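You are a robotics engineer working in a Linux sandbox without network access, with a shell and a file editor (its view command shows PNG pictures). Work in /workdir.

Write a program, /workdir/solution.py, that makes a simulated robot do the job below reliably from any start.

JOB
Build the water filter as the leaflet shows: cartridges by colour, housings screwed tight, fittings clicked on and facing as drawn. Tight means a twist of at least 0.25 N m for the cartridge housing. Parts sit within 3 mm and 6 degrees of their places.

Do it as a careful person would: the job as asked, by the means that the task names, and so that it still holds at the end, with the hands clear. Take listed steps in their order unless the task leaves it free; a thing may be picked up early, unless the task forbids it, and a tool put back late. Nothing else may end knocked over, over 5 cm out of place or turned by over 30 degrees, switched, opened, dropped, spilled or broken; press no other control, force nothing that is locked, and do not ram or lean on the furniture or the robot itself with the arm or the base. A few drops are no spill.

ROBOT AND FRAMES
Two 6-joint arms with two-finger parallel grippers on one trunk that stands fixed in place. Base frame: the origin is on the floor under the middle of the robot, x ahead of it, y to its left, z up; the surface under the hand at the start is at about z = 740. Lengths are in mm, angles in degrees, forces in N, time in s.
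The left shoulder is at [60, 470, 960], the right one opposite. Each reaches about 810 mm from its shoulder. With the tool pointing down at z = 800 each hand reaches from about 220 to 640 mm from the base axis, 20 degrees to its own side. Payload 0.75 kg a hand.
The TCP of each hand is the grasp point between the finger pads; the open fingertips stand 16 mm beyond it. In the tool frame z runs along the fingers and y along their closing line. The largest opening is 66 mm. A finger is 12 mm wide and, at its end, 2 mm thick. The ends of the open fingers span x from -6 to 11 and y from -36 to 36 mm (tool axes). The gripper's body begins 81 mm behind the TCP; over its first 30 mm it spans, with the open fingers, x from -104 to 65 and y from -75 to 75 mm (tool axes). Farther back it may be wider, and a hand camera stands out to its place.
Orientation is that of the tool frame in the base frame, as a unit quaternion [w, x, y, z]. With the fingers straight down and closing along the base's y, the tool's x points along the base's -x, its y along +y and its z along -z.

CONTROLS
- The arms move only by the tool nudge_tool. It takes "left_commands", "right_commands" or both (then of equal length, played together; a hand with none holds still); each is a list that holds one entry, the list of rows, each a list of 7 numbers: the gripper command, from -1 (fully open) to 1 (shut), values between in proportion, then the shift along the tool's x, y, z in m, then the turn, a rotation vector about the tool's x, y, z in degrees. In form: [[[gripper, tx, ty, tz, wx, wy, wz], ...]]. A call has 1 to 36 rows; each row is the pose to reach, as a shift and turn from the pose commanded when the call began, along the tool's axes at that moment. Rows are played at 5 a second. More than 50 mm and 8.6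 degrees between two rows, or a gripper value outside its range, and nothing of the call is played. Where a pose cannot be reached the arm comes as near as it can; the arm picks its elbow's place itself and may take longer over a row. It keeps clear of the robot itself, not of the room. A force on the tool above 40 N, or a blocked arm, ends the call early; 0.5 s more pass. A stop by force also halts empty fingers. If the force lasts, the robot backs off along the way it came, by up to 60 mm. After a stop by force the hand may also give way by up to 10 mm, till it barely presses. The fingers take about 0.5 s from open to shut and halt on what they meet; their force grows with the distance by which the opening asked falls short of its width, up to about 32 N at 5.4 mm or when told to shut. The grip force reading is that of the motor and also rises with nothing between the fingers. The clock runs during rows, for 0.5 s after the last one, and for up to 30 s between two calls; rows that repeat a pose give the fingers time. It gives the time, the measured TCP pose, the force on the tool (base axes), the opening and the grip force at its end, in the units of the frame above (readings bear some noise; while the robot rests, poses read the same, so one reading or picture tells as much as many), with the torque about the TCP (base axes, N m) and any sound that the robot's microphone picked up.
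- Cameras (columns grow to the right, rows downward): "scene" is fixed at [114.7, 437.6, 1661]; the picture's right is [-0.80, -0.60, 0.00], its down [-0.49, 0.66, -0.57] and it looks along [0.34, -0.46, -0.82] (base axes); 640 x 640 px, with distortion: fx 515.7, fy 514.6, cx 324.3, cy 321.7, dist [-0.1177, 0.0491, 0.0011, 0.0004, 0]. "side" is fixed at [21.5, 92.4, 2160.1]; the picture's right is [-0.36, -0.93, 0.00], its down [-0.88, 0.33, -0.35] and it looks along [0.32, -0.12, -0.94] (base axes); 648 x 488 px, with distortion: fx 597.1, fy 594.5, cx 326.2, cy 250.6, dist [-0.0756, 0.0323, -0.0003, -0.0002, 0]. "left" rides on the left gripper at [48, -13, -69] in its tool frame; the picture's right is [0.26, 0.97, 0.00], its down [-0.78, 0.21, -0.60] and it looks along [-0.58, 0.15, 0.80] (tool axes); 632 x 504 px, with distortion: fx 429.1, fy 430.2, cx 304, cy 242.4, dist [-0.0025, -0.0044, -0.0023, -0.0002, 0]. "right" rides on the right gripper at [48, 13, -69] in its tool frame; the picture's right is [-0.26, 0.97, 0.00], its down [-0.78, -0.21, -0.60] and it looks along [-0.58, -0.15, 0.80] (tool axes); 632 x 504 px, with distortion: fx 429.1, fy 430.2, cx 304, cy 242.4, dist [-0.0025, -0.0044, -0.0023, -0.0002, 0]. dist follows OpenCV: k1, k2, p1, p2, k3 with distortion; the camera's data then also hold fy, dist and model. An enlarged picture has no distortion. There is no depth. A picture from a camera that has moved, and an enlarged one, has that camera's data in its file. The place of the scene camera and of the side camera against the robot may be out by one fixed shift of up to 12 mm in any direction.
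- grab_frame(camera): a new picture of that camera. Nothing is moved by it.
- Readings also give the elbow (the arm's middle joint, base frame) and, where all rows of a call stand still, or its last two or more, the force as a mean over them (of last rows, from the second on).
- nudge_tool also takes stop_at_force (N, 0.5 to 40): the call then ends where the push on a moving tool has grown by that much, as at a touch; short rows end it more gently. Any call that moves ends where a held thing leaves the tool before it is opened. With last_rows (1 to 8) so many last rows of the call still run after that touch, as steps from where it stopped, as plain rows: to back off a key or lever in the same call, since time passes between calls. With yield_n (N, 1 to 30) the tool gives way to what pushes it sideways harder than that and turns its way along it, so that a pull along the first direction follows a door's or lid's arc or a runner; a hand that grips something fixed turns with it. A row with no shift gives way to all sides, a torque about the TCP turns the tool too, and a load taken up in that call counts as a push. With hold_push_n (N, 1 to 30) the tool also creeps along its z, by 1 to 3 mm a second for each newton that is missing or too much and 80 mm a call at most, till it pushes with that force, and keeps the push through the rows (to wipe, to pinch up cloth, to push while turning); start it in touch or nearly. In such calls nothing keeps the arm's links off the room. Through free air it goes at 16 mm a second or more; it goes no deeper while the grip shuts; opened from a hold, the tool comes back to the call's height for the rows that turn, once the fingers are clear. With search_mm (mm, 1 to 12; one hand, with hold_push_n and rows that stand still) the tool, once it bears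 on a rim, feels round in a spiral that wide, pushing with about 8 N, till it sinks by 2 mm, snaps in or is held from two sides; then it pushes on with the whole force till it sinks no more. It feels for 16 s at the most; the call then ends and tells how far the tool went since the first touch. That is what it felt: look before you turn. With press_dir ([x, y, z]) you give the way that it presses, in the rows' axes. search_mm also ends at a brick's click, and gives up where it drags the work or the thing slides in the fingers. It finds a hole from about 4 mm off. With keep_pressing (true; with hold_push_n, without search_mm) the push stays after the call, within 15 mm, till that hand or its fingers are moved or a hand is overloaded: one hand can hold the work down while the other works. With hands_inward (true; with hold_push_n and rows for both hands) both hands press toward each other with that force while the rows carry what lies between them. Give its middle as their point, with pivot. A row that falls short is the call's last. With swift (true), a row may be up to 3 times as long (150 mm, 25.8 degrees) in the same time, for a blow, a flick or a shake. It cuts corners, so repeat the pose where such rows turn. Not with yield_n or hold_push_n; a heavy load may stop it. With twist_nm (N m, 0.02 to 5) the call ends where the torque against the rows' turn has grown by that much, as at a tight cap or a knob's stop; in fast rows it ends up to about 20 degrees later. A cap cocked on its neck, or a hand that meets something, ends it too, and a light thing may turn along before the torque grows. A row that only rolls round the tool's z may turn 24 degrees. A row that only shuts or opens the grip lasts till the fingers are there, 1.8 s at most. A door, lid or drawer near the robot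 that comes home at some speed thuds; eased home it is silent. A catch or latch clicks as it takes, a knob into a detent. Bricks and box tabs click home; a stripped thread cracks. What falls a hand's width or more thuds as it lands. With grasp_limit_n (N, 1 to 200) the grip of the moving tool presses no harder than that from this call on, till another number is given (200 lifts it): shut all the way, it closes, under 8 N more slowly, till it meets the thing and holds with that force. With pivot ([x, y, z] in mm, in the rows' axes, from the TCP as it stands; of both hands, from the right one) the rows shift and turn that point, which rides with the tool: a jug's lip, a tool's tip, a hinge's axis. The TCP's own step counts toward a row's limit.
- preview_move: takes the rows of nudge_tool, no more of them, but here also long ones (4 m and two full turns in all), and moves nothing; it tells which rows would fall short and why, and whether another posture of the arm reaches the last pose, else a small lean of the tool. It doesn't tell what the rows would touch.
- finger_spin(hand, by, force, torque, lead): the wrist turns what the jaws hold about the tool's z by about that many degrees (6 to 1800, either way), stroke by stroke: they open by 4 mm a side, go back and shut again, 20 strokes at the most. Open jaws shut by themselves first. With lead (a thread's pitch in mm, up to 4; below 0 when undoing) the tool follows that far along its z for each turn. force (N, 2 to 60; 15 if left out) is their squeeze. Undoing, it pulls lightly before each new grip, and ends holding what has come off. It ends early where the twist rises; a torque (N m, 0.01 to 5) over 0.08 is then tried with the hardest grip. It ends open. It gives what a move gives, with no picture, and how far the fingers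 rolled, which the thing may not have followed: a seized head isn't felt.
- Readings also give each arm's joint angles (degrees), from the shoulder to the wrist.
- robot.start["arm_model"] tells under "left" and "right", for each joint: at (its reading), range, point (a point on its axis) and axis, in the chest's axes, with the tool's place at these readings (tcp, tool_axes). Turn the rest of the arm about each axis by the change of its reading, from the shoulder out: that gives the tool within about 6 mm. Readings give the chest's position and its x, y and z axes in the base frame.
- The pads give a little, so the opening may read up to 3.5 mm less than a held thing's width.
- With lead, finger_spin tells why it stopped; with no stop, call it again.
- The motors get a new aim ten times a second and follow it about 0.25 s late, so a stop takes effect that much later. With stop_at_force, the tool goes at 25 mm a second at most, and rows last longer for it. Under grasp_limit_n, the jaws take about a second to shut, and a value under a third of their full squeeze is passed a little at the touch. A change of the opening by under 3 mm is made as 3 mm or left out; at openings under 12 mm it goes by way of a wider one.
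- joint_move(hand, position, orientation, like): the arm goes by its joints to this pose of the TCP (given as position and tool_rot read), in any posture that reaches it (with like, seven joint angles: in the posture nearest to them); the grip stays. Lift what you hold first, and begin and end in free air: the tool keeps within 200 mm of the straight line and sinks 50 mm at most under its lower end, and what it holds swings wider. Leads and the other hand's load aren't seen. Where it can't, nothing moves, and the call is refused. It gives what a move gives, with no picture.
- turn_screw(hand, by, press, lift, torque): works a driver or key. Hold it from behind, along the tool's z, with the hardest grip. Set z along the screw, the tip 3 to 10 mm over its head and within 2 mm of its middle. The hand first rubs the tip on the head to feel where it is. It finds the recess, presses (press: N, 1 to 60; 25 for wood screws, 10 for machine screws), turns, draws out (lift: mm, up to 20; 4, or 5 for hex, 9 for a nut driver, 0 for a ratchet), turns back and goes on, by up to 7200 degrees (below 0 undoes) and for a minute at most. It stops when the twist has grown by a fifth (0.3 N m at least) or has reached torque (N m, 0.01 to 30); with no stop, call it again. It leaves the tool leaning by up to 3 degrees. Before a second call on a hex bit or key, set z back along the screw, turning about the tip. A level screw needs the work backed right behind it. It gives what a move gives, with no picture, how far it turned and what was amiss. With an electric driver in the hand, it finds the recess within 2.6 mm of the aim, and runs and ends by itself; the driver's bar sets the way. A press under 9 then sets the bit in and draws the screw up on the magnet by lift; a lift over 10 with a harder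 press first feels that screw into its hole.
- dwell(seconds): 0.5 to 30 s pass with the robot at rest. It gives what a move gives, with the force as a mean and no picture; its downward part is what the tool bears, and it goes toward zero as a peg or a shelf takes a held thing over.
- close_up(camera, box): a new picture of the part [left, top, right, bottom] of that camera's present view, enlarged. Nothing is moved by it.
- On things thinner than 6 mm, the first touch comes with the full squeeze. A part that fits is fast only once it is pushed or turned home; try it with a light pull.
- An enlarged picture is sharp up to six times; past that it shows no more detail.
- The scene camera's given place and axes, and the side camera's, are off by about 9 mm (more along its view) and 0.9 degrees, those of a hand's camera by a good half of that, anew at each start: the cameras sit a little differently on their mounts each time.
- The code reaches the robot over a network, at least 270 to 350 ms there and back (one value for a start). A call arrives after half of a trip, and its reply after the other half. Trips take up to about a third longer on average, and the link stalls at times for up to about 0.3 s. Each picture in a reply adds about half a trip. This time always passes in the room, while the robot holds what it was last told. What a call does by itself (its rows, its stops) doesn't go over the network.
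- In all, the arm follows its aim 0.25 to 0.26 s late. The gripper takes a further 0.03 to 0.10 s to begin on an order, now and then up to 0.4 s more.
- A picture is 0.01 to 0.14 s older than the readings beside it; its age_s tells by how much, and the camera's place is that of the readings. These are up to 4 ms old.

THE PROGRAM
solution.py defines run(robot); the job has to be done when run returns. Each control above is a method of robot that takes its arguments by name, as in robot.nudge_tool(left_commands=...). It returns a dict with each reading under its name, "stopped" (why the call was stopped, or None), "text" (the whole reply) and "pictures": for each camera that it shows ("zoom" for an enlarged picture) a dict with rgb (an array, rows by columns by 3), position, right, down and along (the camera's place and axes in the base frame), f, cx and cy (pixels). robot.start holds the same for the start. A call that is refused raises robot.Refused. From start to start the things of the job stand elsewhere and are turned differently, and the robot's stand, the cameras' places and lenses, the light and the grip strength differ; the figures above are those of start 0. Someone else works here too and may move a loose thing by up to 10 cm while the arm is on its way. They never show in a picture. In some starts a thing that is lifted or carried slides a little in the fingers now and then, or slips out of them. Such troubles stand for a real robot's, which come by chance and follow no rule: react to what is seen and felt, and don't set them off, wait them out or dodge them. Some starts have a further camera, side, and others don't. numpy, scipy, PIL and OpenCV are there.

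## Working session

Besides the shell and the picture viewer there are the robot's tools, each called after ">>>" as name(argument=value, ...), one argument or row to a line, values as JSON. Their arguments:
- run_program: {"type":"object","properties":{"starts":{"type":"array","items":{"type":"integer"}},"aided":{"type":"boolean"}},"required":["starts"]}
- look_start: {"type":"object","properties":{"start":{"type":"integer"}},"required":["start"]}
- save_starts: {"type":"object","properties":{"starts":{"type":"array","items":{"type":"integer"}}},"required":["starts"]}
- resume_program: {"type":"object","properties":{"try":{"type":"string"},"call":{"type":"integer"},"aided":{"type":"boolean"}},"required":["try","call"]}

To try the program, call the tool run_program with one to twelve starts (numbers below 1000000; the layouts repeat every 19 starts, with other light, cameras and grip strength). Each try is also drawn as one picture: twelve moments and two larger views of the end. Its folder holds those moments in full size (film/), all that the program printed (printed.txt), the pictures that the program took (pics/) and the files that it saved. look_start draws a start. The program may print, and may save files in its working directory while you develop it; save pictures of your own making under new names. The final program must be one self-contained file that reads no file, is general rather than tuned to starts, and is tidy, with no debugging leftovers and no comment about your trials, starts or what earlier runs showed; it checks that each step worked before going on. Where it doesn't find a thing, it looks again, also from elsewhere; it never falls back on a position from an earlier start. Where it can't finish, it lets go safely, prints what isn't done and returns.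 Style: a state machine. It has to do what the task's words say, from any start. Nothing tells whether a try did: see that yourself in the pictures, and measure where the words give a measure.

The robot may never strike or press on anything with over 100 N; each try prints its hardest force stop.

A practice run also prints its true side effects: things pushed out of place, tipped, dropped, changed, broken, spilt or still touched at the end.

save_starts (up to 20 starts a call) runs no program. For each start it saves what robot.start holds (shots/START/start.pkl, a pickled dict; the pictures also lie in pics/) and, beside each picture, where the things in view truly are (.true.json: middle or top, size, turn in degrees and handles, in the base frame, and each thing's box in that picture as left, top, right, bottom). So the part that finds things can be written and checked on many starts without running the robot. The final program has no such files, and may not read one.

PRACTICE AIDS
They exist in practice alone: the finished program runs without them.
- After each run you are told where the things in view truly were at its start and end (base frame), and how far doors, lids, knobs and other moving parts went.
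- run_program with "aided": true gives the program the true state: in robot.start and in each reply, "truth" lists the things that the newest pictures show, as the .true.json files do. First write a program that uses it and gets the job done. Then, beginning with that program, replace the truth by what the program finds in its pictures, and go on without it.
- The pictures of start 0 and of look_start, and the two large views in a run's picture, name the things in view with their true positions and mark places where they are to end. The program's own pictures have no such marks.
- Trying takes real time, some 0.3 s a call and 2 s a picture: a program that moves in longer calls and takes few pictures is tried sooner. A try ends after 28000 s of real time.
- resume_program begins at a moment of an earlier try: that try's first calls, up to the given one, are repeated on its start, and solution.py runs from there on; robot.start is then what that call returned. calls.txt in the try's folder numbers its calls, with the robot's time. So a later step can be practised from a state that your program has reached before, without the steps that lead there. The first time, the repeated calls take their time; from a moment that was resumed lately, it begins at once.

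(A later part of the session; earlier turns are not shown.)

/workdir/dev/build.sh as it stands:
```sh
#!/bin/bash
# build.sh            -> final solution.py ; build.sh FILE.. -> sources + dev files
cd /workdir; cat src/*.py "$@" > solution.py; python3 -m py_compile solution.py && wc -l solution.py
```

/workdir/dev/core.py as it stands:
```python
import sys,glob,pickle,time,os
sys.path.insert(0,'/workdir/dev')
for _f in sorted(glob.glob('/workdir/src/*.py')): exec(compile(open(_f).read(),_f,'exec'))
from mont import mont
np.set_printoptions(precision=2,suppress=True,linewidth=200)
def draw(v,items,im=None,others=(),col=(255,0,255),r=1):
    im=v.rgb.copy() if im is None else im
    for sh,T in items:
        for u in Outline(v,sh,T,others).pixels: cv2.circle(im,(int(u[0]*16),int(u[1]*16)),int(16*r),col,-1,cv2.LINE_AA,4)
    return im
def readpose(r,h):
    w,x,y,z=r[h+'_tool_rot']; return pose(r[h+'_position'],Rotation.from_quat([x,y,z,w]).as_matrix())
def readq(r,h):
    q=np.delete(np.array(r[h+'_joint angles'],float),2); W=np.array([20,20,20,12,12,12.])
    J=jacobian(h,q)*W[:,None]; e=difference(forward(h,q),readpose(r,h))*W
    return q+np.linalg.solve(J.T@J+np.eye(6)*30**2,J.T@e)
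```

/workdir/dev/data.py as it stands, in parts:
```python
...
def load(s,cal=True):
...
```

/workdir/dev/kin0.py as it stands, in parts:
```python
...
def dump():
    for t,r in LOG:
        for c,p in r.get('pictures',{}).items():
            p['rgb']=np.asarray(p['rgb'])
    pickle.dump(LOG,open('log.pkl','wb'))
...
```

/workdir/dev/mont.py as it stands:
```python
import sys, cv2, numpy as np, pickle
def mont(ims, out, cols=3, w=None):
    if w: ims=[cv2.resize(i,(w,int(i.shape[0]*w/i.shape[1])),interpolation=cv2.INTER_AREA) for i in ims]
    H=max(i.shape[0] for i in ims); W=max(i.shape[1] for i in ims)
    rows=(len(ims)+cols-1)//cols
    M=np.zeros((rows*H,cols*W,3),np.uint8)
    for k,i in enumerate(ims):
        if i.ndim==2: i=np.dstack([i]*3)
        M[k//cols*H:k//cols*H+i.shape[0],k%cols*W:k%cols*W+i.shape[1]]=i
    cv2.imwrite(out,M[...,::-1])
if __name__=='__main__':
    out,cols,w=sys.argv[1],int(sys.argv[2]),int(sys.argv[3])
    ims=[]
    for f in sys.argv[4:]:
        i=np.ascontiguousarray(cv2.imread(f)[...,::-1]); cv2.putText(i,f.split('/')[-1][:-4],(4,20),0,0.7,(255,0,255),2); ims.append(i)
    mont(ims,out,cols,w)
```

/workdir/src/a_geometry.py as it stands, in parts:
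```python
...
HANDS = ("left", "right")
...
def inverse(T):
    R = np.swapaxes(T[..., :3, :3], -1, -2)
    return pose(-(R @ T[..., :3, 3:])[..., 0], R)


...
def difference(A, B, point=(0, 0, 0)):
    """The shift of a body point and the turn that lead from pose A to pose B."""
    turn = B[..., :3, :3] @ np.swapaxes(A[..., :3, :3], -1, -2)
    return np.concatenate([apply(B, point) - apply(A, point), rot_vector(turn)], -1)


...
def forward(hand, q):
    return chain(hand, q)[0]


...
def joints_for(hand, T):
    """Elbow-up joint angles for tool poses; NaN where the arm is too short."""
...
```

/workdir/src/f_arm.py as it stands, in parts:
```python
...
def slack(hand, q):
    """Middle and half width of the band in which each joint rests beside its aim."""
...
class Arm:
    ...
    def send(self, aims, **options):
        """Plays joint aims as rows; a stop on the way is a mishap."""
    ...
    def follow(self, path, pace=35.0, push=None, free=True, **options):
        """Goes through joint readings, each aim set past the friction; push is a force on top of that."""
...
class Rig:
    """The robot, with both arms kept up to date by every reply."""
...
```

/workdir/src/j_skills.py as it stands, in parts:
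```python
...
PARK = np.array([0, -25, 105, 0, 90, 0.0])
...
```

```bash
cd /workdir; grep -h "check\|MISHAP" runs/025_start*/log.txt | cut -c1-150; sed -n 5,45p runs/025_start46/log.txt | cut -c1-170; cat > dev/fr.py <<'EOF'
from core import *
def rows(d):
    FR=pickle.load(open(d+'/fr.pkl','rb')); out={h:[] for h in HANDS}; dr={}
    for h,n,t,a0,aims,q0,q,ok,F,M in FR:
        if h not in dr: dr[h]=a0.copy()
        # true command: rows are relative poses
        T=forward(h,dr[h])@inverse(forward(h,a0))@forward(h,aims[-1]); new=joints_for(h,T)
        if not ok: new=q.copy()
        out[h].append((n,t,dr[h],new,q0,q,aims,a0,F,M)); dr[h]=new
    return out
if __name__=='__main__':
  np.set_printoptions(precision=2,suppress=True,linewidth=220,formatter={'float':lambda x:f'{x:6.2f}'})
  for n,t,a0,a,q0,q,aims,b0,F,M in rows(sys.argv[1])[sys.argv[2]][int(sys.argv[3]):int(sys.argv[4])]:
    m,hf=slack(sys.argv[2],q); print(n,q.round().astype(int),'dq',np.clip(q-q0,-9,9),'lag',a-q,f'sag{m[1]:.2f}','belief',b0-a0)
EOF
python3 dev/fr.py runs/025_start37 left 5 75
```

```text
  98   247   check resin q0.66 s1.00 [ 0.1  0.2 -0.6  0.3 -0.1 20.3]
 126   304   check carbon q0.63 s1.00 [ 3.4  0.1  0.4 -0.5 -2.7 -0. ]
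 126   304 MISHAP check the carbon does not sit right
 155   351   check carbon q0.82 s1.00 [ 0.2 -0.4  0.1 -0.4 -0.4  0. ]
 179   394   check sediment q0.78 s1.00 [0.4 0.3 0.4 0.1 0.2 0. ]
 102   250   check sediment q0.94 s0.72 [-0.4 -0.2  0.8 -0.1  0.2 -0. ]
 124   292   check carbon q0.54 s1.00 [ 4.1 -3.   0.7 -1.6 -2.7  0. ]
 124   292 MISHAP check the carbon does not sit right
 154   348   check carbon q0.69 s1.00 [ 1.4  1.   0.7  0.9 -0.6  0. ]
 180   397   check resin q0.94 s0.69 [ 0.1 -0.   0.9  0.1  0.2  0. ]
 100   247   check carbon q0.90 s1.00 [-0.6  0.  -0.1 -0.1  0.7 -0. ]
 132   300   check resin q0.75 s1.00 [ 0.5  0.2  0.3  0.3 -0.1  0. ]
 158   347   check sediment q0.78 s1.00 [ 0.7 -0.6  0.6 -0.3 -0.2  0. ]
 117   269   check carbon q0.57 s1.00 [ 0.9  2.4  0.4  2.  -0.2 -0. ]
 117   269 MISHAP check the carbon does not sit right
 149   329   check carbon q0.59 s1.00 [ -0.5  -4.5   1.4  -2.3   3.2 119.6]
 149   329 MISHAP check the carbon does not sit right
 184   400   check carbon q0.51 s1.00 [-0.  -3.4  1.3 -2.8 -0.2  0. ]
 184   400 MISHAP check the carbon does not sit right
  69   159 TRANSFER carbon left from [365. 131. 783.] tilt 0 lean 25 w 36 -> SEAT [490.  -3. 785.] tilt 0 lean 25 cost 0.6
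  70   191   jaws 48 -> 47.9 [-0.8  2.1  3.2]
  73   200   observe carbon q0.73 s1.00 n1 [-0.1 -0.2 -0.1 -0.   0.  -0. ]
  76   207   jaws 0 -> 34.9 [-0.1  0.5 -0.2]
  78   209   load carbon q0.66 s1.00 n25 [ 0.5 -0.  -0.3 -0.1 -0.3 -0. ] w 34.9
  80   214   load carbon q0.37 s1.00 n25 [-0.2 -0.1 -0.7 -0.  -0.  -0. ] w 34.9
  80   214   host base q0.83 s0.37 n1 [ 0.1  0.9  1.   0.   0.1 -0.1]
  80   214   rel [-1.4  2.8 38.   0.3  0.2  0. ]
  86   224   bring [ 0.   0.  23.2] miss [ 0.4  0.1  2.   0.1 -0.1 -0.1] n 6
  87   224   load carbon q0.35 s1.00 n25 [-0.1 -0.  -0.2 -0.   0.   0. ] w 34.9
  87   224   host base q0.82 s0.36 n1 [ 0.1  0.1  0.6  0.1  0.2 -0. ]
  87   224   rel [ 0.1  0.  25.4  0.1 -0.2 -0.1]
  93   234   bring [ 0.   0.  18.7] miss [-1.4  1.1 -3.2  0.2  0.2  0.1] n 6
  94   236   lower 7.2 F2 [ 0.9 -0.1 15.3 -0.1 -0.3 -0. ] F [ 1.5 -3.   9.6] w 34.9
  96   237   load carbon q0.36 s1.00 n25 [-0.2  0.1  0.2  0.1  0.3  0. ] w 34.9
  96   237   host base q0.82 s0.36 n1 [-0.1 -0.2  0.6  0.1  0.2  0. ]
  96   237   rel [-0.1  0.8 24.8  0.1  0.3  0.1]
 102   247   bring [ 0.   0.  18.7] miss [0.5 1.5 0.2 0.3 0.  0.1] n 6
 103   249   lower 7.2 F2 [ 4.6 -1.7 15.3 -0.7 -0.6  0.1] F [ 3.5 -4.1 15.3] w 34.9
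 105   250   load carbon q0.37 s1.00 n25 [-6.   3.2  0.2  2.6  4.7  0. ] w 34.9
 105   250   host base q0.81 s0.34 n1 [0.3 0.  0.4 0.1 0.2 0. ]
 105   250   rel [-7.1  3.1 21.8  2.5  4.8 -0.2]
 111   260   bring [ 1.3  0.  18.7] miss [ 1.2 -1.   1.4 -0.5 -0.2 -0.1] n 6
 112   262   lower 7.2 F2 [-4.   0.1  2.7  0.3  0.5 -0. ] F [-2.9  4.1  0.8] w 34.9
 113   264   lower -2.0 F2 [-1.8 -0.2 -0.6  0.1  0.3 -0.1] F [ 0.4 -0.7  4.9] w 34.9
 114   264   load carbon q0.38 s1.00 n25 [-11.5   7.5   1.2   5.1   7.9  -0. ] w 34.9
 114   264   host base q0.78 s0.34 n1 [-0.4 -0.1  0.4  0.   0.3 -0. ]
 114   264   rel [-12.9   7.3   0.6   5.2   8.1  -0.1]
 115   266   jaws 48 -> 47.9 [-0.7  0.6 -2.3]
 117   269   host base q0.85 s0.47 n1 [ 0.2 -0.4  0.6  0.1  0.2  0. ]
 117   269   check carbon q0.57 s1.00 [ 0.9  2.4  0.4  2.  -0.2 -0. ]
 117   269 MISHAP check the carbon does not sit right
 118   271   jaws 66.0 -> 65.9 [-0.4 -0.1  0. ]
 118   271 TRANSFER carbon right from [491.  -1. 827.] tilt 2 lean 26 w 36 -> SEAT [490.  -2. 785.] tilt 0 lean 25 cost 0.6
 120   280   jaws 48 -> 47.9 [-0.2 -0.1  0.1]
 122   288   observe carbon q0.52 s1.00 n2 [-1.1 -1.5  0.5 -1.4  0.1  0.6]
 130   301   jaws 0 -> 34.9 [ 0.4 -0.   0.5]
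 132   304   load carbon q0.53 s0.81 n25 [ 0.1 -0.1  0.2 -0.1  0.  -0. ] w 34.9
 134   306   load carbon q0.54 s0.81 n25 [-0.  -0.1 -0.  -0.1  0.   0. ] w 34.9
 134   306   host base q0.69 s0.32 n1 [-0.  -1.2  1.2  0.  -0.1  0.1]
 134   306   rel [-1.2  2.2 39.1 -0.1  0.4  0. ]
11 [11 17 74 27 57 96] dq [  9.00   8.31  -7.91   0.31  -9.00  -5.90] lag [ -0.14  -0.51  -0.71   0.44  -0.62  -0.75] sag1.40 belief [  0.07   0.17   0.09  -0.51   0.02  -0.09]
13 [ 19 -11 113  45  52  81] dq [  7.42  -9.00   9.00   9.00  -5.01  -9.00] lag [  0.19  -1.73  -0.37   0.38   0.16   0.28] sag0.85 belief [  0.19   0.17   0.25  -0.30   0.11   0.31]
15 [42 20 66 24 99 53] dq [  9.00   9.00  -9.00  -9.00   9.00  -9.00] lag [  0.28  -0.74  -0.81  -0.16  -0.07  -0.33] sag1.33 belief [  0.08   0.19   0.19  -0.32  -0.26   0.04]
17 [ 20   6  88  27 103  10] dq [ -9.00  -9.00   9.00   2.62   3.66  -9.00] lag [  0.09  -2.07   0.07   0.44   0.04  -0.17] sag1.04 belief [ -0.07   0.36   0.25  -0.05  -0.01   0.13]
19 [ -1 -24 104   0  90  -1] dq [ -9.00  -9.00   9.00  -9.00  -9.00  -9.00] lag [  0.20  -2.10   1.33   0.28  -0.93   0.35] sag0.54 belief [ -0.13   0.23   0.00  -0.29   0.01   0.17]
54 [ 29  10 108  46  54  -5] dq [  9.00   9.00   3.38   9.00  -9.00  -3.78] lag [ -0.34  -0.37  -1.05   0.02   0.92   0.20] sag1.14 belief [ -0.14   0.75  -0.87  -0.43   0.38  -0.11]
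56 [15 37 76 61 75 89] dq [ -9.00   9.00  -9.00   9.00   9.00   9.00] lag [ -0.17  -0.48  -1.13   0.66   0.44   0.39] sag1.54 belief [  0.09   0.21   0.45  -0.17  -0.56  -0.08]
58 [ 47  44  46  10  81 106] dq [  9.00   7.86  -9.00  -9.00   6.05   9.00] lag [  0.20  -0.44  -1.80  -0.25   0.43   0.27] sag1.72 belief [ -0.01   0.12   0.51  -0.44  -0.40  -0.31]
60 [ 66  13  97 -19  47 101] dq [  9.00  -9.00   9.00  -9.00  -9.00  -4.60] lag [  0.24  -1.99  -0.46  -0.91  -0.16   0.02] sag1.26 belief [  0.02   0.04   1.21  -0.06  -0.54  -0.13]
62 [ 78  12 118 -76  53 -44] dq [  9.00  -0.90   9.00  -9.00   6.23  -9.00] lag [  0.20  -2.36   0.45  -0.84   0.28  -0.09] sag1.09 belief [ -0.05  -0.04   0.45   0.56  -0.19  -0.08]
64 [  48   20   95   -7   37 -123] dq [ -9.00   7.82  -9.00   9.00  -9.00  -9.00] lag [ -0.31  -0.60  -0.83   0.22  -0.13  -0.51] sag1.36 belief [  0.03   0.23  -0.18   0.64  -0.20   0.05]
66 [  29   37   55   18   83 -121] dq [ -9.00   9.00  -9.00   9.00   9.00   2.31] lag [ -0.24  -0.31  -1.58   0.41   0.43   0.30] sag1.62 belief [  0.07   0.31   0.20   0.19  -0.20   0.24]
68 [  75   51   37  -47   97 -110] dq [  9.00   9.00  -9.00  -9.00   9.00   9.00] lag [  0.27  -0.69  -1.13  -0.71   0.31  -0.33] sag1.74 belief [  0.05   0.01   0.87  -0.11  -0.41  -0.12]
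70 [  75   52   36  -47   97 -110] dq [ -0.02   0.36  -0.67   0.13   0.21  -0.38] lag [  0.07  -2.20  -0.50  -0.61  -0.05  -0.08] sag1.74 belief [ -0.04   0.12   0.78   0.49  -0.30   0.44]
72 [ 25  11 118  30  46  87] dq [ -9.00  -9.00   9.00   9.00  -9.00   9.00] lag [  0.01  -0.38  -0.64   0.19   0.04   0.16] sag1.05 belief [ -0.05   0.11   0.82   0.48  -0.31   0.45]
74 [ 27  15 119  32  43  86] dq [  1.44   3.35   0.91   2.09  -3.28  -1.20] lag [  0.11  -0.54   0.00  -0.02  -0.30  -0.06] sag1.07 belief [  0.03   0.31   0.18   0.02  -0.41  -0.16]
75 [ 28  18 119  34  39  84] dq [  1.22   3.08   0.50   1.80  -3.80  -1.61] lag [  0.10  -0.32  -0.12   0.15  -0.21  -0.07] sag1.09 belief [  0.04   0.33   0.03   0.09  -0.20  -0.09]
76 [ 28  18 119  34  39  84] dq [  0.11   0.22   0.02  -0.01  -0.12  -0.00] lag [ -0.04  -0.39  -0.77   0.25  -0.10  -0.13] sag1.09 belief [  0.05   0.20   0.04   0.02  -0.17  -0.05]
77 [ 28  18 119  34  39  84] dq [ -0.02  -0.00  -0.03   0.20  -0.01  -0.40] lag [ -0.03  -1.27  -0.41  -0.12   0.03   0.39] sag1.10 belief [  0.05   0.18   0.09  -0.09  -0.17   0.01]
78 [ 28  14 119  31  43  87] dq [ -0.02  -3.44  -0.61  -2.80   3.90   3.60] lag [ -0.06  -2.17  -1.10   0.34   0.23  -0.29] sag1.07 belief [  0.05   0.18   0.09  -0.09  -0.17   0.01]
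80 [ 45  45  52  11  63 158] dq [  9.00   9.00  -9.00  -9.00   9.00   9.00] lag [  0.11  -0.89  -1.03  -0.12   0.20   0.23] sag1.76 belief [  0.06   0.21   0.31  -0.31  -0.16   0.23]
82 [ 45  46  54  11  60 158] dq [  0.07   0.49   2.01   0.09  -2.98  -0.29] lag [ -0.04  -1.18   0.35   0.46  -0.58  -0.47] sag1.76 belief [  0.05   0.37   0.50  -0.03  -0.20  -0.07]
83 [ 45  45  54  11  60 158] dq [ -0.44  -0.34   0.18   0.52   0.09  -0.52] lag [  0.07  -3.92   0.70   0.15  -0.92  -0.24] sag1.76 belief [  0.05   0.65  -0.05  -0.23   0.06   0.21]
84 [ 45  45  55  11  59 157] dq [  0.29  -0.65   1.40  -0.00  -1.22  -0.29] lag [  0.28  -3.33  -0.29  -0.17   0.01   0.24] sag1.75 belief [ -0.11   0.72  -0.48  -0.13   0.35   0.18]
85 [ 45  46  55  11  60 157] dq [  0.09   0.73  -0.31  -0.21   0.88   0.20] lag [  0.20  -0.93  -0.97  -0.08  -0.00   0.24] sag1.76 belief [ -0.12   0.39  -0.05  -0.00  -0.09  -0.03]
86 [ 45  45  54  11  59 158] dq [ -0.12  -0.38  -0.77  -0.10  -0.14   0.11] lag [ -0.00  -3.49  -0.41   0.04  -0.40   0.22] sag1.76 belief [ -0.12   0.51   0.17  -0.02   0.01  -0.11]
87 [ 45  45  55  11  59 158] dq [  0.00   0.03   1.01   0.09  -0.41  -0.01] lag [  0.04  -0.59  -0.59   0.15   0.01   0.25] sag1.75 belief [ -0.14   0.40  -0.08  -0.01   0.03  -0.12]
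89 [ 45  46  54  11  59 158] dq [  0.18   0.83  -0.89   0.01   0.44   0.40] lag [  0.21  -0.79  -0.94  -0.21  -0.07   0.10] sag1.76 belief [ -0.15   0.31   0.29  -0.04   0.03  -0.15]
90 [ 45  46  54  11  59 158] dq [ -0.07  -0.29  -0.22  -0.09  -0.73  -0.30] lag [ -0.10  -3.43  -0.64  -0.21   0.11   0.16] sag1.76 belief [ -0.09   0.38   0.29   0.05   0.09  -0.07]
91 [ 45  46  55  11  59 158] dq [ -0.07   0.08   0.92  -0.01   0.28   0.29] lag [ -0.05  -0.62  -0.91  -0.22   0.62   0.11] sag1.76 belief [ -0.07   0.31   0.23   0.08  -0.24  -0.17]
92 [ 45  46  55  11  59 158] dq [  0.02   0.10  -0.24  -0.09   0.27   0.01] lag [ -0.03  -0.66  -1.70  -0.16   0.56  -0.13] sag1.76 belief [ -0.07   0.30   0.59   0.10  -0.42  -0.08]
93 [ 45  46  54  11  60 158] dq [ -0.01   0.27  -0.79  -0.00   0.32  -0.00] lag [  0.01  -0.95  -1.18  -0.12   0.28  -0.21] sag1.76 belief [ -0.07   0.30   0.88   0.08  -0.46  -0.00]
94 [ 45  46  54  11  59 158] dq [ -0.02  -0.06  -0.08  -0.11  -0.10   0.01] lag [  0.06  -3.71  -0.27   0.04  -0.23  -0.30] sag1.77 belief [ -0.07   0.30   0.67   0.08  -0.31   0.07]
95 [ 45  47  55  11  58 157] dq [  0.06   0.67   1.23   0.31  -1.56  -0.59] lag [  0.07  -0.82   0.02  -0.05  -0.23  -0.04] sag1.77 belief [ -0.07   0.44   0.39   0.07  -0.20   0.16]
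96 [ 45  47  56  11  57 157] dq [ -0.00   0.29   0.63   0.18  -1.26  -0.33] lag [  0.09  -0.56   0.15  -0.12  -0.27   0.24] sag1.77 belief [ -0.06   0.45   0.39   0.08  -0.20   0.16]
98 [ 45  47  55  11  57 157] dq [ -0.01   0.00  -0.32  -0.29   0.37   0.10] lag [  0.07  -2.22  -0.42   0.22  -0.32  -0.26] sag1.77 belief [ -0.06   0.45   0.38   0.09  -0.20   0.16]
99 [ 44  41  57  11  61 157] dq [ -0.71  -5.91   1.85  -0.00   3.76   0.01] lag [  0.05  -3.50   0.42  -0.01  -0.26  -0.38] sag1.71 belief [ -0.07   0.45   0.38   0.08  -0.20   0.16]
101 [ 44  41  57  11  61 157] dq [  0.00  -0.24   0.19   0.01   0.01  -0.50] lag [  0.15  -1.90  -0.41  -0.07  -0.29   0.25] sag1.71 belief [ -0.15   0.43  -0.14   0.06   0.12   0.25]
102 [  3   7 138  73  38  54] dq [ -9.00  -9.00   9.00   9.00  -9.00  -9.00] lag [ -0.12  -0.97   0.05   0.21   0.14   0.17] sag0.84 belief [ -0.15   0.43  -0.13   0.06   0.12   0.25]
104 [  6  10 139  80  35  48] dq [  2.87   3.16   0.59   6.90  -2.44  -5.60] lag [  0.16  -0.36   0.23   0.31   0.09   0.04] sag0.87 belief [  0.06   0.50  -0.30  -0.08  -0.34   0.09]
105 [  9  15 138  87  33  43] dq [  2.96   4.67  -0.77   7.19  -1.76  -5.01] lag [  0.03  -0.53  -0.80  -0.40   0.07   0.31] sag0.91 belief [  0.01   0.31  -0.30  -0.15  -0.40  -0.05]
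106 [  9  15 138  86  33  44] dq [ -0.29  -0.03  -0.35  -1.07   0.00   0.81] lag [ -0.09  -0.53  -0.73   0.10   0.55  -0.17] sag0.91 belief [  0.06   0.34  -0.04   0.24  -0.42  -0.26]
107 [  9  15 138  86  34  43] dq [  0.12  -0.02  -0.05   0.39   0.39  -0.70] lag [  0.18  -0.52  -0.75   0.15   0.19   0.07] sag0.91 belief [ -0.01   0.33   0.03  -0.03  -0.46   0.05]
108 [  9  15 138  86  33  43] dq [  0.14   0.04  -0.06   0.19  -0.72  -0.12] lag [  0.05  -0.53  -0.73  -0.02   0.27   0.48] sag0.91 belief [ -0.02   0.34   0.07  -0.04  -0.26  -0.07]
109 [  9  15 138  87  33  43] dq [ -0.02  -0.03  -0.06   0.30   0.01  -0.29] lag [  0.03  -1.22  -0.37  -0.27   0.33   0.56] sag0.91 belief [ -0.02   0.34   0.08  -0.04  -0.49  -0.27]
110 [  9  10 138  79  34  52] dq [ -0.05  -4.81  -0.15  -7.39   1.23   9.00] lag [ -0.02  -2.16  -1.00  -0.30   0.35   0.62] sag0.89 belief [ -0.01   0.33   0.08  -0.04  -0.49  -0.27]
112 [ 49  48  52  15  40 158] dq [  9.00   9.00  -9.00  -9.00   5.54   9.00] lag [  0.09  -0.50  -1.86  -0.01   0.35  -0.01] sag1.85 belief [  0.05   0.47   0.24   0.06  -0.37  -0.38]
114 [ 49  50  52  16  38 157] dq [  0.02   1.66  -0.04   1.31  -1.94  -1.00] lag [ -0.03  -0.77  -0.37   0.30  -0.20  -0.23] sag1.86 belief [  0.09   0.21   1.00   0.05  -0.41  -0.08]
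115 [ 49  50  52  17  38 157] dq [ -0.34  -0.30   0.28   0.40  -0.00  -0.41] lag [ -0.01  -3.54  -0.23   0.08  -0.35   0.02] sag1.86 belief [  0.09   0.33   0.58  -0.09  -0.27   0.05]
116 [ 49  50  53  17  37 156] dq [  0.18   0.20   0.83   0.39  -0.68  -0.40] lag [  0.28  -0.69  -0.85  -0.59   0.19   0.67] sag1.85 belief [ -0.05   0.25   0.34  -0.03  -0.11  -0.03]
117 [ 49  49  53  17  37 157] dq [  0.16  -0.91   0.37  -0.50  -0.12   0.30] lag [  0.16  -2.76  -2.14  -0.41   1.04   0.70] sag1.85 belief [ -0.09   0.29   0.62   0.29  -0.39  -0.37]
118 [ 49  50  53  16  38 157] dq [  0.02   1.15  -0.35  -0.21   0.42   0.49] lag [ -0.24  -0.48  -2.22  -0.19   0.94   0.35] sag1.85 belief [ -0.03  -0.24   1.16   0.30  -0.74  -0.52]
119 [ 49  50  52  17  38 157] dq [ -0.27  -0.32  -0.83   0.22   0.78  -0.29] lag [ -0.04  -3.27  -1.72  -0.21   0.25   0.34] sag1.85 belief [  0.03  -0.01   1.38   0.28  -0.81  -0.37]
121 [ 49  51  53  17  37 156] dq [ -0.05   0.80   0.33   0.78  -1.38  -0.61] lag [ -0.01  -0.87  -0.77   0.00   0.15   0.26] sag1.86 belief [ -0.06  -0.06   1.22   0.30  -0.44  -0.40]
122 [ 49  50  53  18  37 156] dq [ -0.11  -0.71   0.06   0.31   0.27  -0.29] lag [  0.13  -3.45  -0.55  -0.17   0.35   0.49] sag1.86 belief [ -0.06   0.28   0.92   0.19  -0.49  -0.38]
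123 [ 49  51  53  18  37 156] dq [  0.03   0.54   0.23   0.29  -0.08  -0.01] lag [  0.33  -0.94  -0.49  -0.70  -0.14   0.77] sag1.86 belief [ -0.05   0.17   0.67   0.24  -0.36  -0.49]
124 [ 49  50  53  17  37 157] dq [  0.17  -0.38  -0.23  -0.79   0.06   0.52] lag [  0.23  -3.73  -0.17  -0.16  -0.27   0.38] sag1.86 belief [ -0.13   0.42   0.52   0.45  -0.28  -0.60]
125 [ 49  50  53  17  37 157] dq [ -0.00  -0.04   0.01  -0.12  -0.08   0.28] lag [ -0.12  -3.69   0.09   0.41  -0.31  -0.25] sag1.86 belief [ -0.09   0.39   0.30   0.23  -0.18  -0.43]
126 [ 49  50  53  18  37 156] dq [ -0.14  -0.33   0.81   1.00  -0.38  -0.71] lag [ -0.01  -3.33  -0.47  -0.28   0.00   0.10] sag1.85 belief [ -0.06   0.40   0.03  -0.09  -0.10  -0.07]
127 [ 49  51  54  18  36 155] dq [  0.18   1.18   0.51  -0.20  -0.79  -0.69] lag [  0.19  -0.51  -0.22  -0.12  -0.17   0.24] sag1.86 belief [ -0.12   0.40   0.26   0.19  -0.27  -0.14]
128 [ 49  51  55  18  35 155] dq [ -0.02   0.23   0.61   0.39  -1.21  -0.10] lag [ -0.09  -0.06  -0.34   0.08  -0.11  -0.16] sag1.86 belief [ -0.11   0.43   0.20   0.19  -0.24  -0.13]
130 [ 49  51  54  18  35 156] dq [ -0.01   0.22  -0.18  -0.42   0.31   0.29] lag [  0.12  -2.49  -0.39   0.22  -0.21  -0.15] sag1.86 belief [ -0.11   0.44   0.18   0.19  -0.23  -0.13]
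131 [ 48  42  64  19  34 154] dq [ -0.72  -9.00   9.00   1.12  -0.75  -1.58] lag [ -0.05  -3.27   0.03  -0.06  -0.40  -0.04] sag1.76 belief [ -0.11   0.42   0.22   0.20  -0.25  -0.14]
133 [ 48  42  65  19  34 154] dq [  0.04  -0.07   0.14  -0.09  -0.18   0.00] lag [  0.07  -1.93  -0.52  -0.09   0.11   0.08] sag1.76 belief [ -0.11   0.23   0.04   0.18  -0.09  -0.08]
134 [54 23 96  9 61 60] dq [  5.63  -9.00   9.00  -9.00   9.00  -9.00] lag [  0.12  -0.73  -0.59  -0.12  -0.24   0.07] sag1.30 belief [ -0.11   0.24   0.04   0.18  -0.08  -0.08]
136 [54 25 98  9 58 60] dq [  0.00   1.85   1.31   0.38  -3.69  -0.28] lag [  0.18  -0.56   0.19   0.01  -0.40   0.24] sag1.30 belief [ -0.11   0.38  -0.02   0.15  -0.09  -0.08]
137 [54 27 99  9 54 60] dq [  0.36   2.27   1.21   0.32  -3.51  -0.01] lag [  0.22  -0.48   0.31  -0.01  -0.47   0.20] sag1.31 belief [ -0.10   0.33  -0.16   0.12  -0.01  -0.13]
138 [54 27 99  9 54 60] dq [  0.02   0.11   0.10   0.02  -0.02  -0.00] lag [  0.17  -0.52   0.33  -0.03  -0.52   0.19] sag1.31 belief [ -0.08   0.26  -0.29   0.12   0.06  -0.13]
139 [54 27 99  9 54 60] dq [ -0.00  -0.04   0.09   0.00  -0.09  -0.00] lag [  0.08  -1.54  -0.10  -0.12  -0.17   0.14] sag1.31 belief [ -0.08   0.26  -0.34   0.12   0.11  -0.13]
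140 [54 24 99  9 57 60] dq [ -0.06  -2.76  -0.16  -0.25   3.25   0.48] lag [  0.12  -2.54  -1.26  -0.23   0.50   0.18] sag1.29 belief [ -0.08   0.26  -0.34   0.12   0.11  -0.13]
```

```bash
cd /workdir; cat dev/e2.py dev/e3.py | cut -c1-260; python3 dev/mont.py v/m.png 3 630 runs/025_start46/p00{73,78,87}*.jpg runs/025_start46/p0117*.jpg runs/025_start46/p0134*.jpg runs/025_start32/p0126*.jpg
```

```text
def run(robot):
    rng=np.random.default_rng(3)
    B=[t for t in robot.start['truth'] if 'base' in t['name']][0]
    c=np.array(B['centre']); Rb=rv([0,0,B['yaw']])
    jm(robot,'left',[330,480,1000],tool(0)); jm(robot,'right',[300,-600,1000],tool(0))
    for h in ('right','left'):
        n=0
        jm(robot,h,[400,-SG[h]*200,980],tool(0))
        while n<22:
            tg=c+Rb@[rng.uniform(-120,120),0,0]
            R=rv([0,0,rng.uniform(-70,70)])@rv([rng.uniform(-30,30),rng.uniform(-40,20),0])@DOWN
            cam=tg-R@(CAMA[h]+[-0.12,0,0])*rng.uniform(230,300); p=cam-R@CAMP[h]
            if p[2]<900 or p[0]>560 or (R@[-104,0,-81]+p)[0]>620 or ik(h,p,R) is None: continue
            r=jm(robot,h,p,R)
            if r is None: continue
            r=robot.dwell(seconds=0.5)
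            g=robot.grab_frame(camera=h); r['pictures']=g['pictures']; r['cmd']=(p,R); keep(h,r); n+=1
        jm(robot,h,[330,-SG[h]*500,1000],tool(0))
    LOG.append(('truth',{'truth':robot.start['truth']}))
    dump()
def pose(p=(0,0,0),R=np.eye(3)):
    T=np.eye(4); T[:3,:3]=R; T[:3,3]=p; return T
def run(robot):
    out=[]
    h='right'
    for p0,R0_ in (([480,-200,900],tool(0)),([330,-450,900],tool(0,30))):
        jm(robot,h,p0,R0_); cmd=pose(p0,R0_); q0=ik(h,p0,R0_)
        def goq(q,n=1):
            nonlocal cmd
            T=pose(*fk(h,q)); D=np.linalg.inv(cmd)@T
            row=[-1]+list(D[:3,3]/1000)+list(np.degrees(Rot.from_matrix(D[:3,:3]).as_rotvec()))
            r=robot.nudge_tool(right_commands=[[[float(x) for x in row]]*n]); cmd=T
            out.append((q.copy(),q6(r,h),r['time'],r[h+'_position'],r[h+'_tool_rot'],r[h+'_contact_force'],r['stopped']))
        for s in ([1,0,0,1,0,1],[0,1,0,0,0,0],[0,0,1,0,1,0]):
            for a in list(np.arange(0,2.6,.4))+list(np.arange(2.4,-2.6,-.4))+list(np.arange(-2.4,0.1,.4)):
                goq(q0+np.array(s)*a)
        goq(q0+[1,-1.5,1,1,1,1])
        for k in range(4):
            r=robot.dwell(seconds=2**k); out.append((q0+[1,-1.5,1,1,1,1],q6(r,h),r['time'],r[h+'_position'],r[h+'_tool_rot'],r[h+'_contact_force'],r['stopped']))
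    pickle.dump(out,open('fr.pkl','wb'))
```

View /workdir/v/m.png

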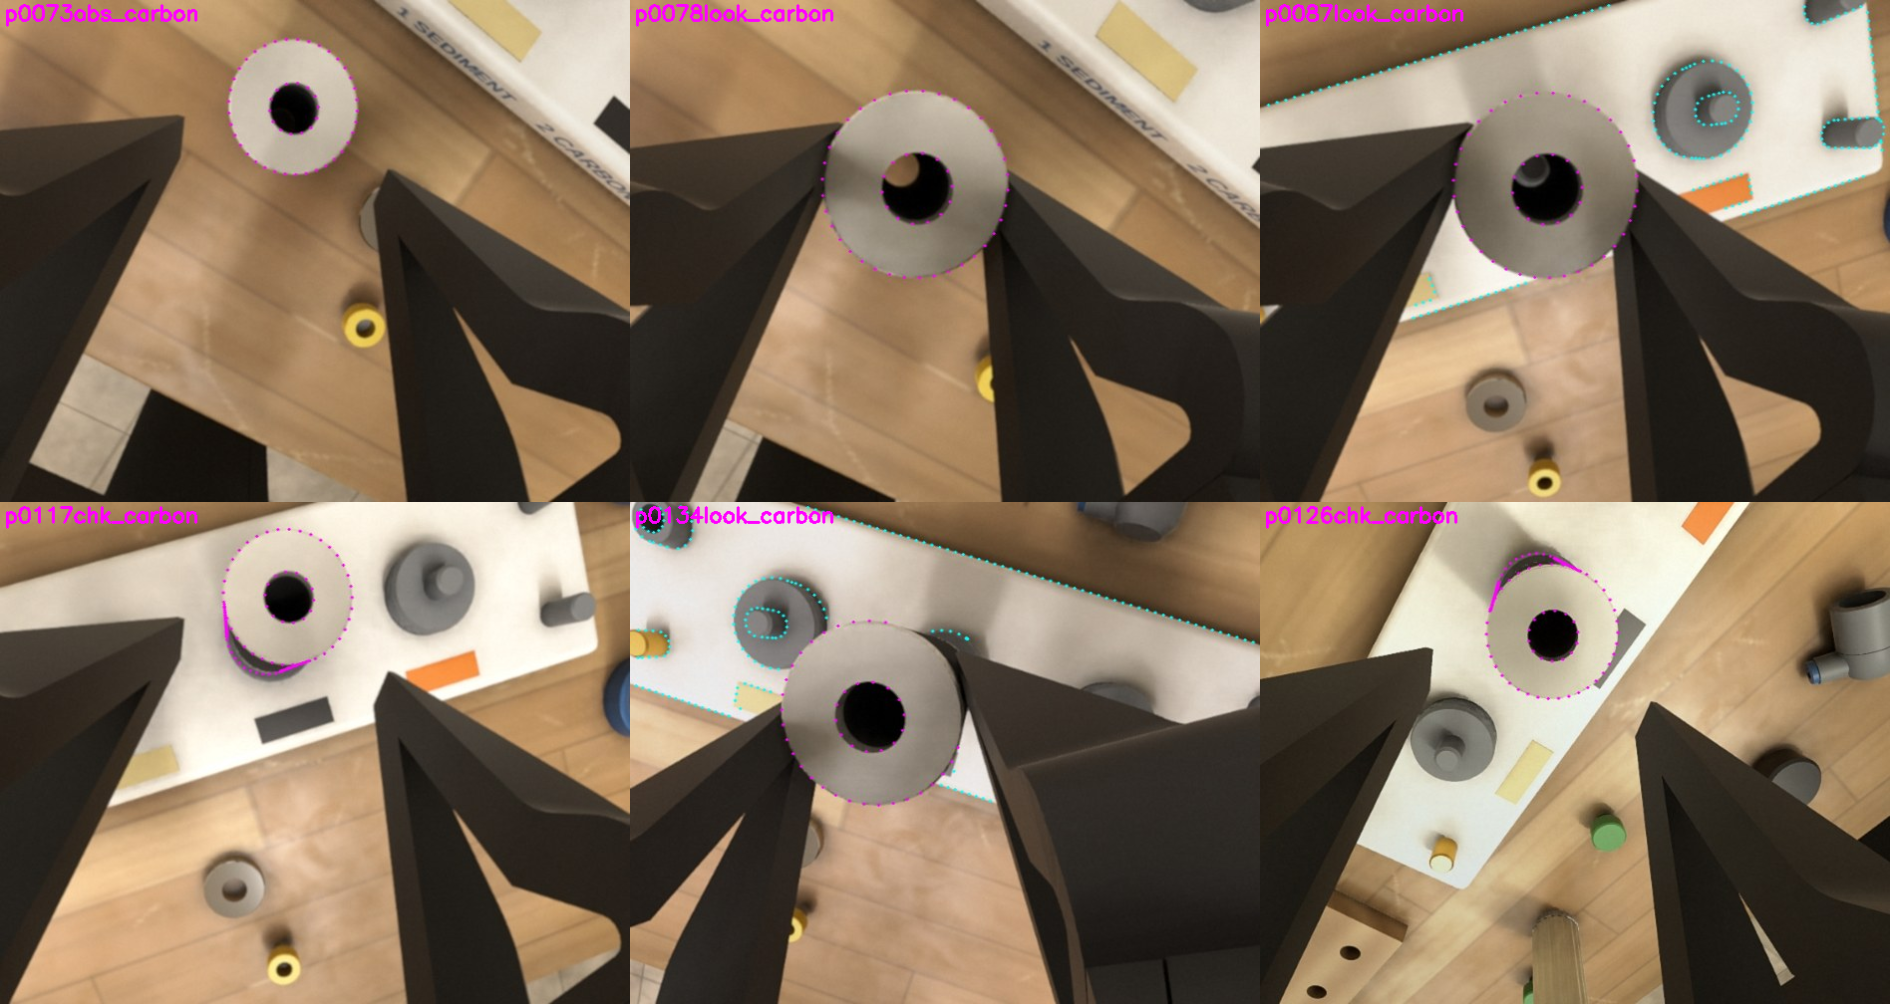

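```bash
cd /workdir; cat > dev/x2.py <<'EOF'
import pickle
def run(robot):
    rig=Rig(robot); a=rig.arms['left']; out=[]
    rig.arms['right'].follow([PARK])
    def go(tag,aims): a.send(list(aims)); out.append((tag,a.aim.copy(),a.q.copy(),a.force,a.torque))
    for q0 in (np.array([45,30,52,15,50,60.]),np.array([45,10,100,15,50,60.])):
        a.follow([q0]); c=a.aim.copy(); d=np.array([1,3,2,2,2,2.])
        for i in range(8): go('back',[c-d]*2); go('fast',[c]*2)
        for i in range(8): go('back',[c-d]*2); go('hold',[c]*8)
        for i in range(8): go('back',[c-d]*2); go('slow',np.vstack([np.linspace(c-d,c,12),[c]]))
        for i in range(6): go('rest',[c]*2)
        for i in range(10): go('tiny',[c+d*0.02*(i+1)]*2)
        for i in range(10): go('small',[c+d*(0.2+0.1*(i+1))]*2)
    pickle.dump(out,open('fr.pkl','wb'))
EOF
dev/build.sh dev/x2.py
```

```text
2044 solution.py
```

>>> run_program(
  starts=[37],
)

```text
start 37: the program crashed; ended at 8 s after 3 calls; force stops 0; side effects: none; picture: runs/026_start37/film.png
truly, at the start (base frame, mm): water filter base middle [481.0, 4.0, 770.0], turned -84.0 degrees; housing seal middle [529.0, 389.0, 766.0], turned -90.0 degrees; sediment cartridge middle [293.0, 110.0, 782.0], turned 53.0 degrees; cartridge plug middle [373.0, 48.0, 750.0], turned -120.0 degrees; housing seal middle [529.0, 321.0, 766.0], turned -90.0 degrees; carbon cartridge middle [361.0, 224.0, 782.0], turned -124.0 degrees; cartridge plug middle [299.0, 207.0, 750.0], turned -179.0 degrees; housing seal middle [529.0, 253.0, 766.0], turned -90.0 degrees; resin cartridge middle [379.0, 294.0, 782.0], turned 167.0 degrees; cartridge plug middle [612.0, 282.0, 750.0], turned -63.0 degrees; inlet strainer middle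 [599.0, 357.0, 748.0], turned -54.0 degrees; chrome collar middle [356.0, -451.0, 744.0], turned 141.0 degrees; chrome collar middle [428.0, -232.0, 744.0], turned 70.0 degrees; cartridge housing middle [624.0, -247.0, 768.0], turned 97.0 degrees; cartridge housing middle [621.0, -435.0, 768.0], turned -159.0 degrees; cartridge housing middle [538.0, -260.0, 796.0], turned -113.0 degrees
truly, at the end (base frame, mm): water filter base middle [481.0, 4.0, 770.0], turned -84.0 degrees; housing seal middle [529.0, 389.0, 766.0], turned -90.0 degrees; sediment cartridge middle [293.0, 110.0, 782.0], turned 53.0 degrees; cartridge plug middle [373.0, 48.0, 750.0], turned -120.0 degrees; housing seal middle [529.0, 321.0, 766.0], turned -90.0 degrees; carbon cartridge middle [361.0, 224.0, 782.0], turned -124.0 degrees; cartridge plug middle [299.0, 207.0, 750.0], turned -179.0 degrees; housing seal middle [529.0, 253.0, 766.0], turned -90.0 degrees; resin cartridge middle [379.0, 294.0, 782.0], turned 167.0 degrees; cartridge plug middle [612.0, 282.0, 750.0], turned -63.0 degrees; inlet strainer middle [599.0, 357.0, 748.0], turned -54.0 degrees; chrome collar middle [356.0, -451.0, 744.0], turned 141.0 degrees; chrome collar middle [428.0, -232.0, 744.0], turned 70.0 degrees; cartridge housing middle [624.0, -247.0, 768.0], turned 97.0 degrees; cartridge housing middle [621.0, -435.0, 768.0], turned -159.0 degrees; cartridge housing middle [538.0, -260.0, 796.0], turned -113.0 degrees
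Traceback (most recent call last):
  File "solution.py", line 2038, in run
    for i in range(8): go('back',[c-d]*2); go('fast',[c]*2)
                       ~~^^^^^^^^^^^^^^^^
  File "solution.py", line 2035, in go
    def go(tag,aims): a.send(list(aims)); out.append((tag,a.aim.copy(),a.q.copy(),a.force,a.torque))
                      ~~~~~~^^^^^^^^^^^^
  File "solution.py", line 986, in send
    reply = self.rig.call("nudge_tool", **{self.hand + "_commands": [rows.tolist()]}, **options)
  File "solution.py", line 1062, in call
    reply = getattr(self.robot, control)(**arguments)
Refused: row 1 steps farther than a row can; nothing moved
```

```bash
cd /workdir/dev; python3 - <<'EOF'
from core import *
np.set_printoptions(precision=2,suppress=True,linewidth=220,formatter={'float':lambda x:f'{x:6.2f}'})
out=pickle.load(open(sorted(glob.glob('../runs/*/fr.pkl'))[-1],'rb'))
for tag,aim,q,F,M in out:
    if tag!='back': print(f'{tag:6}',aim-q,difference(forward('left',aim),forward('left',q)),F)
EOF
```

```text
Traceback (most recent call last):
  File "<stdin>", line 4, in <module>
ValueError: too many values to unpack (expected 5)
```

```bash
cd /workdir; sed -i 's/def go(tag,aims): a.send(list(aims))/def go(tag,aims): a.send([(a.aim+aims[0])\/2]*int(abs(a.aim-aims[0]).max()>1)+list(aims))/' dev/x2.py; dev/build.sh dev/x2.py
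```

```text
2044 solution.py
```

>>> run_program(
  starts=[37],
)

```text
start 37: the program ran to its end; ended at 265 s after 151 calls; force stops 0; side effects: none; picture: runs/027_start37/film.png
truly, at the start (base frame, mm): water filter base middle [481.0, 4.0, 770.0], turned -84.0 degrees; housing seal middle [529.0, 389.0, 766.0], turned -90.0 degrees; sediment cartridge middle [293.0, 110.0, 782.0], turned 53.0 degrees; cartridge plug middle [373.0, 48.0, 750.0], turned -120.0 degrees; housing seal middle [529.0, 321.0, 766.0], turned -90.0 degrees; carbon cartridge middle [361.0, 224.0, 782.0], turned -124.0 degrees; cartridge plug middle [299.0, 207.0, 750.0], turned -179.0 degrees; housing seal middle [529.0, 253.0, 766.0], turned -90.0 degrees; resin cartridge middle [379.0, 294.0, 782.0], turned 167.0 degrees; cartridge plug middle [612.0, 282.0, 750.0], turned -63.0 degrees; inlet strainer middle [599.0, 357.0, 748.0], turned -54.0 degrees; chrome collar middle [356.0, -451.0, 744.0], turned 141.0 degrees; chrome collar middle [428.0, -232.0, 744.0], turned 70.0 degrees; cartridge housing middle [624.0, -247.0, 768.0], turned 97.0 degrees; cartridge housing middle [621.0, -435.0, 768.0], turned -159.0 degrees; cartridge housing middle [538.0, -260.0, 796.0], turned -113.0 degrees
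truly, at the end (base frame, mm): water filter base middle [481.0, 4.0, 770.0], turned -84.0 degrees; housing seal middle [529.0, 389.0, 766.0], turned -90.0 degrees; sediment cartridge middle [293.0, 110.0, 782.0], turned 53.0 degrees; cartridge plug middle [373.0, 48.0, 750.0], turned -120.0 degrees; housing seal middle [529.0, 321.0, 766.0], turned -90.0 degrees; carbon cartridge middle [361.0, 224.0, 782.0], turned -124.0 degrees; cartridge plug middle [299.0, 207.0, 750.0], turned -179.0 degrees; housing seal middle [529.0, 253.0, 766.0], turned -90.0 degrees; resin cartridge middle [379.0, 294.0, 782.0], turned 167.0 degrees; cartridge plug middle [612.0, 282.0, 750.0], turned -63.0 degrees; inlet strainer middle [599.0, 357.0, 748.0], turned -54.0 degrees; chrome collar middle [356.0, -451.0, 744.0], turned 141.0 degrees; chrome collar middle [428.0, -232.0, 744.0], turned 70.0 degrees; cartridge housing middle [624.0, -247.0, 768.0], turned 97.0 degrees; cartridge housing middle [621.0, -435.0, 768.0], turned -159.0 degrees; cartridge housing middle [538.0, -260.0, 796.0], turned -113.0 degrees
```

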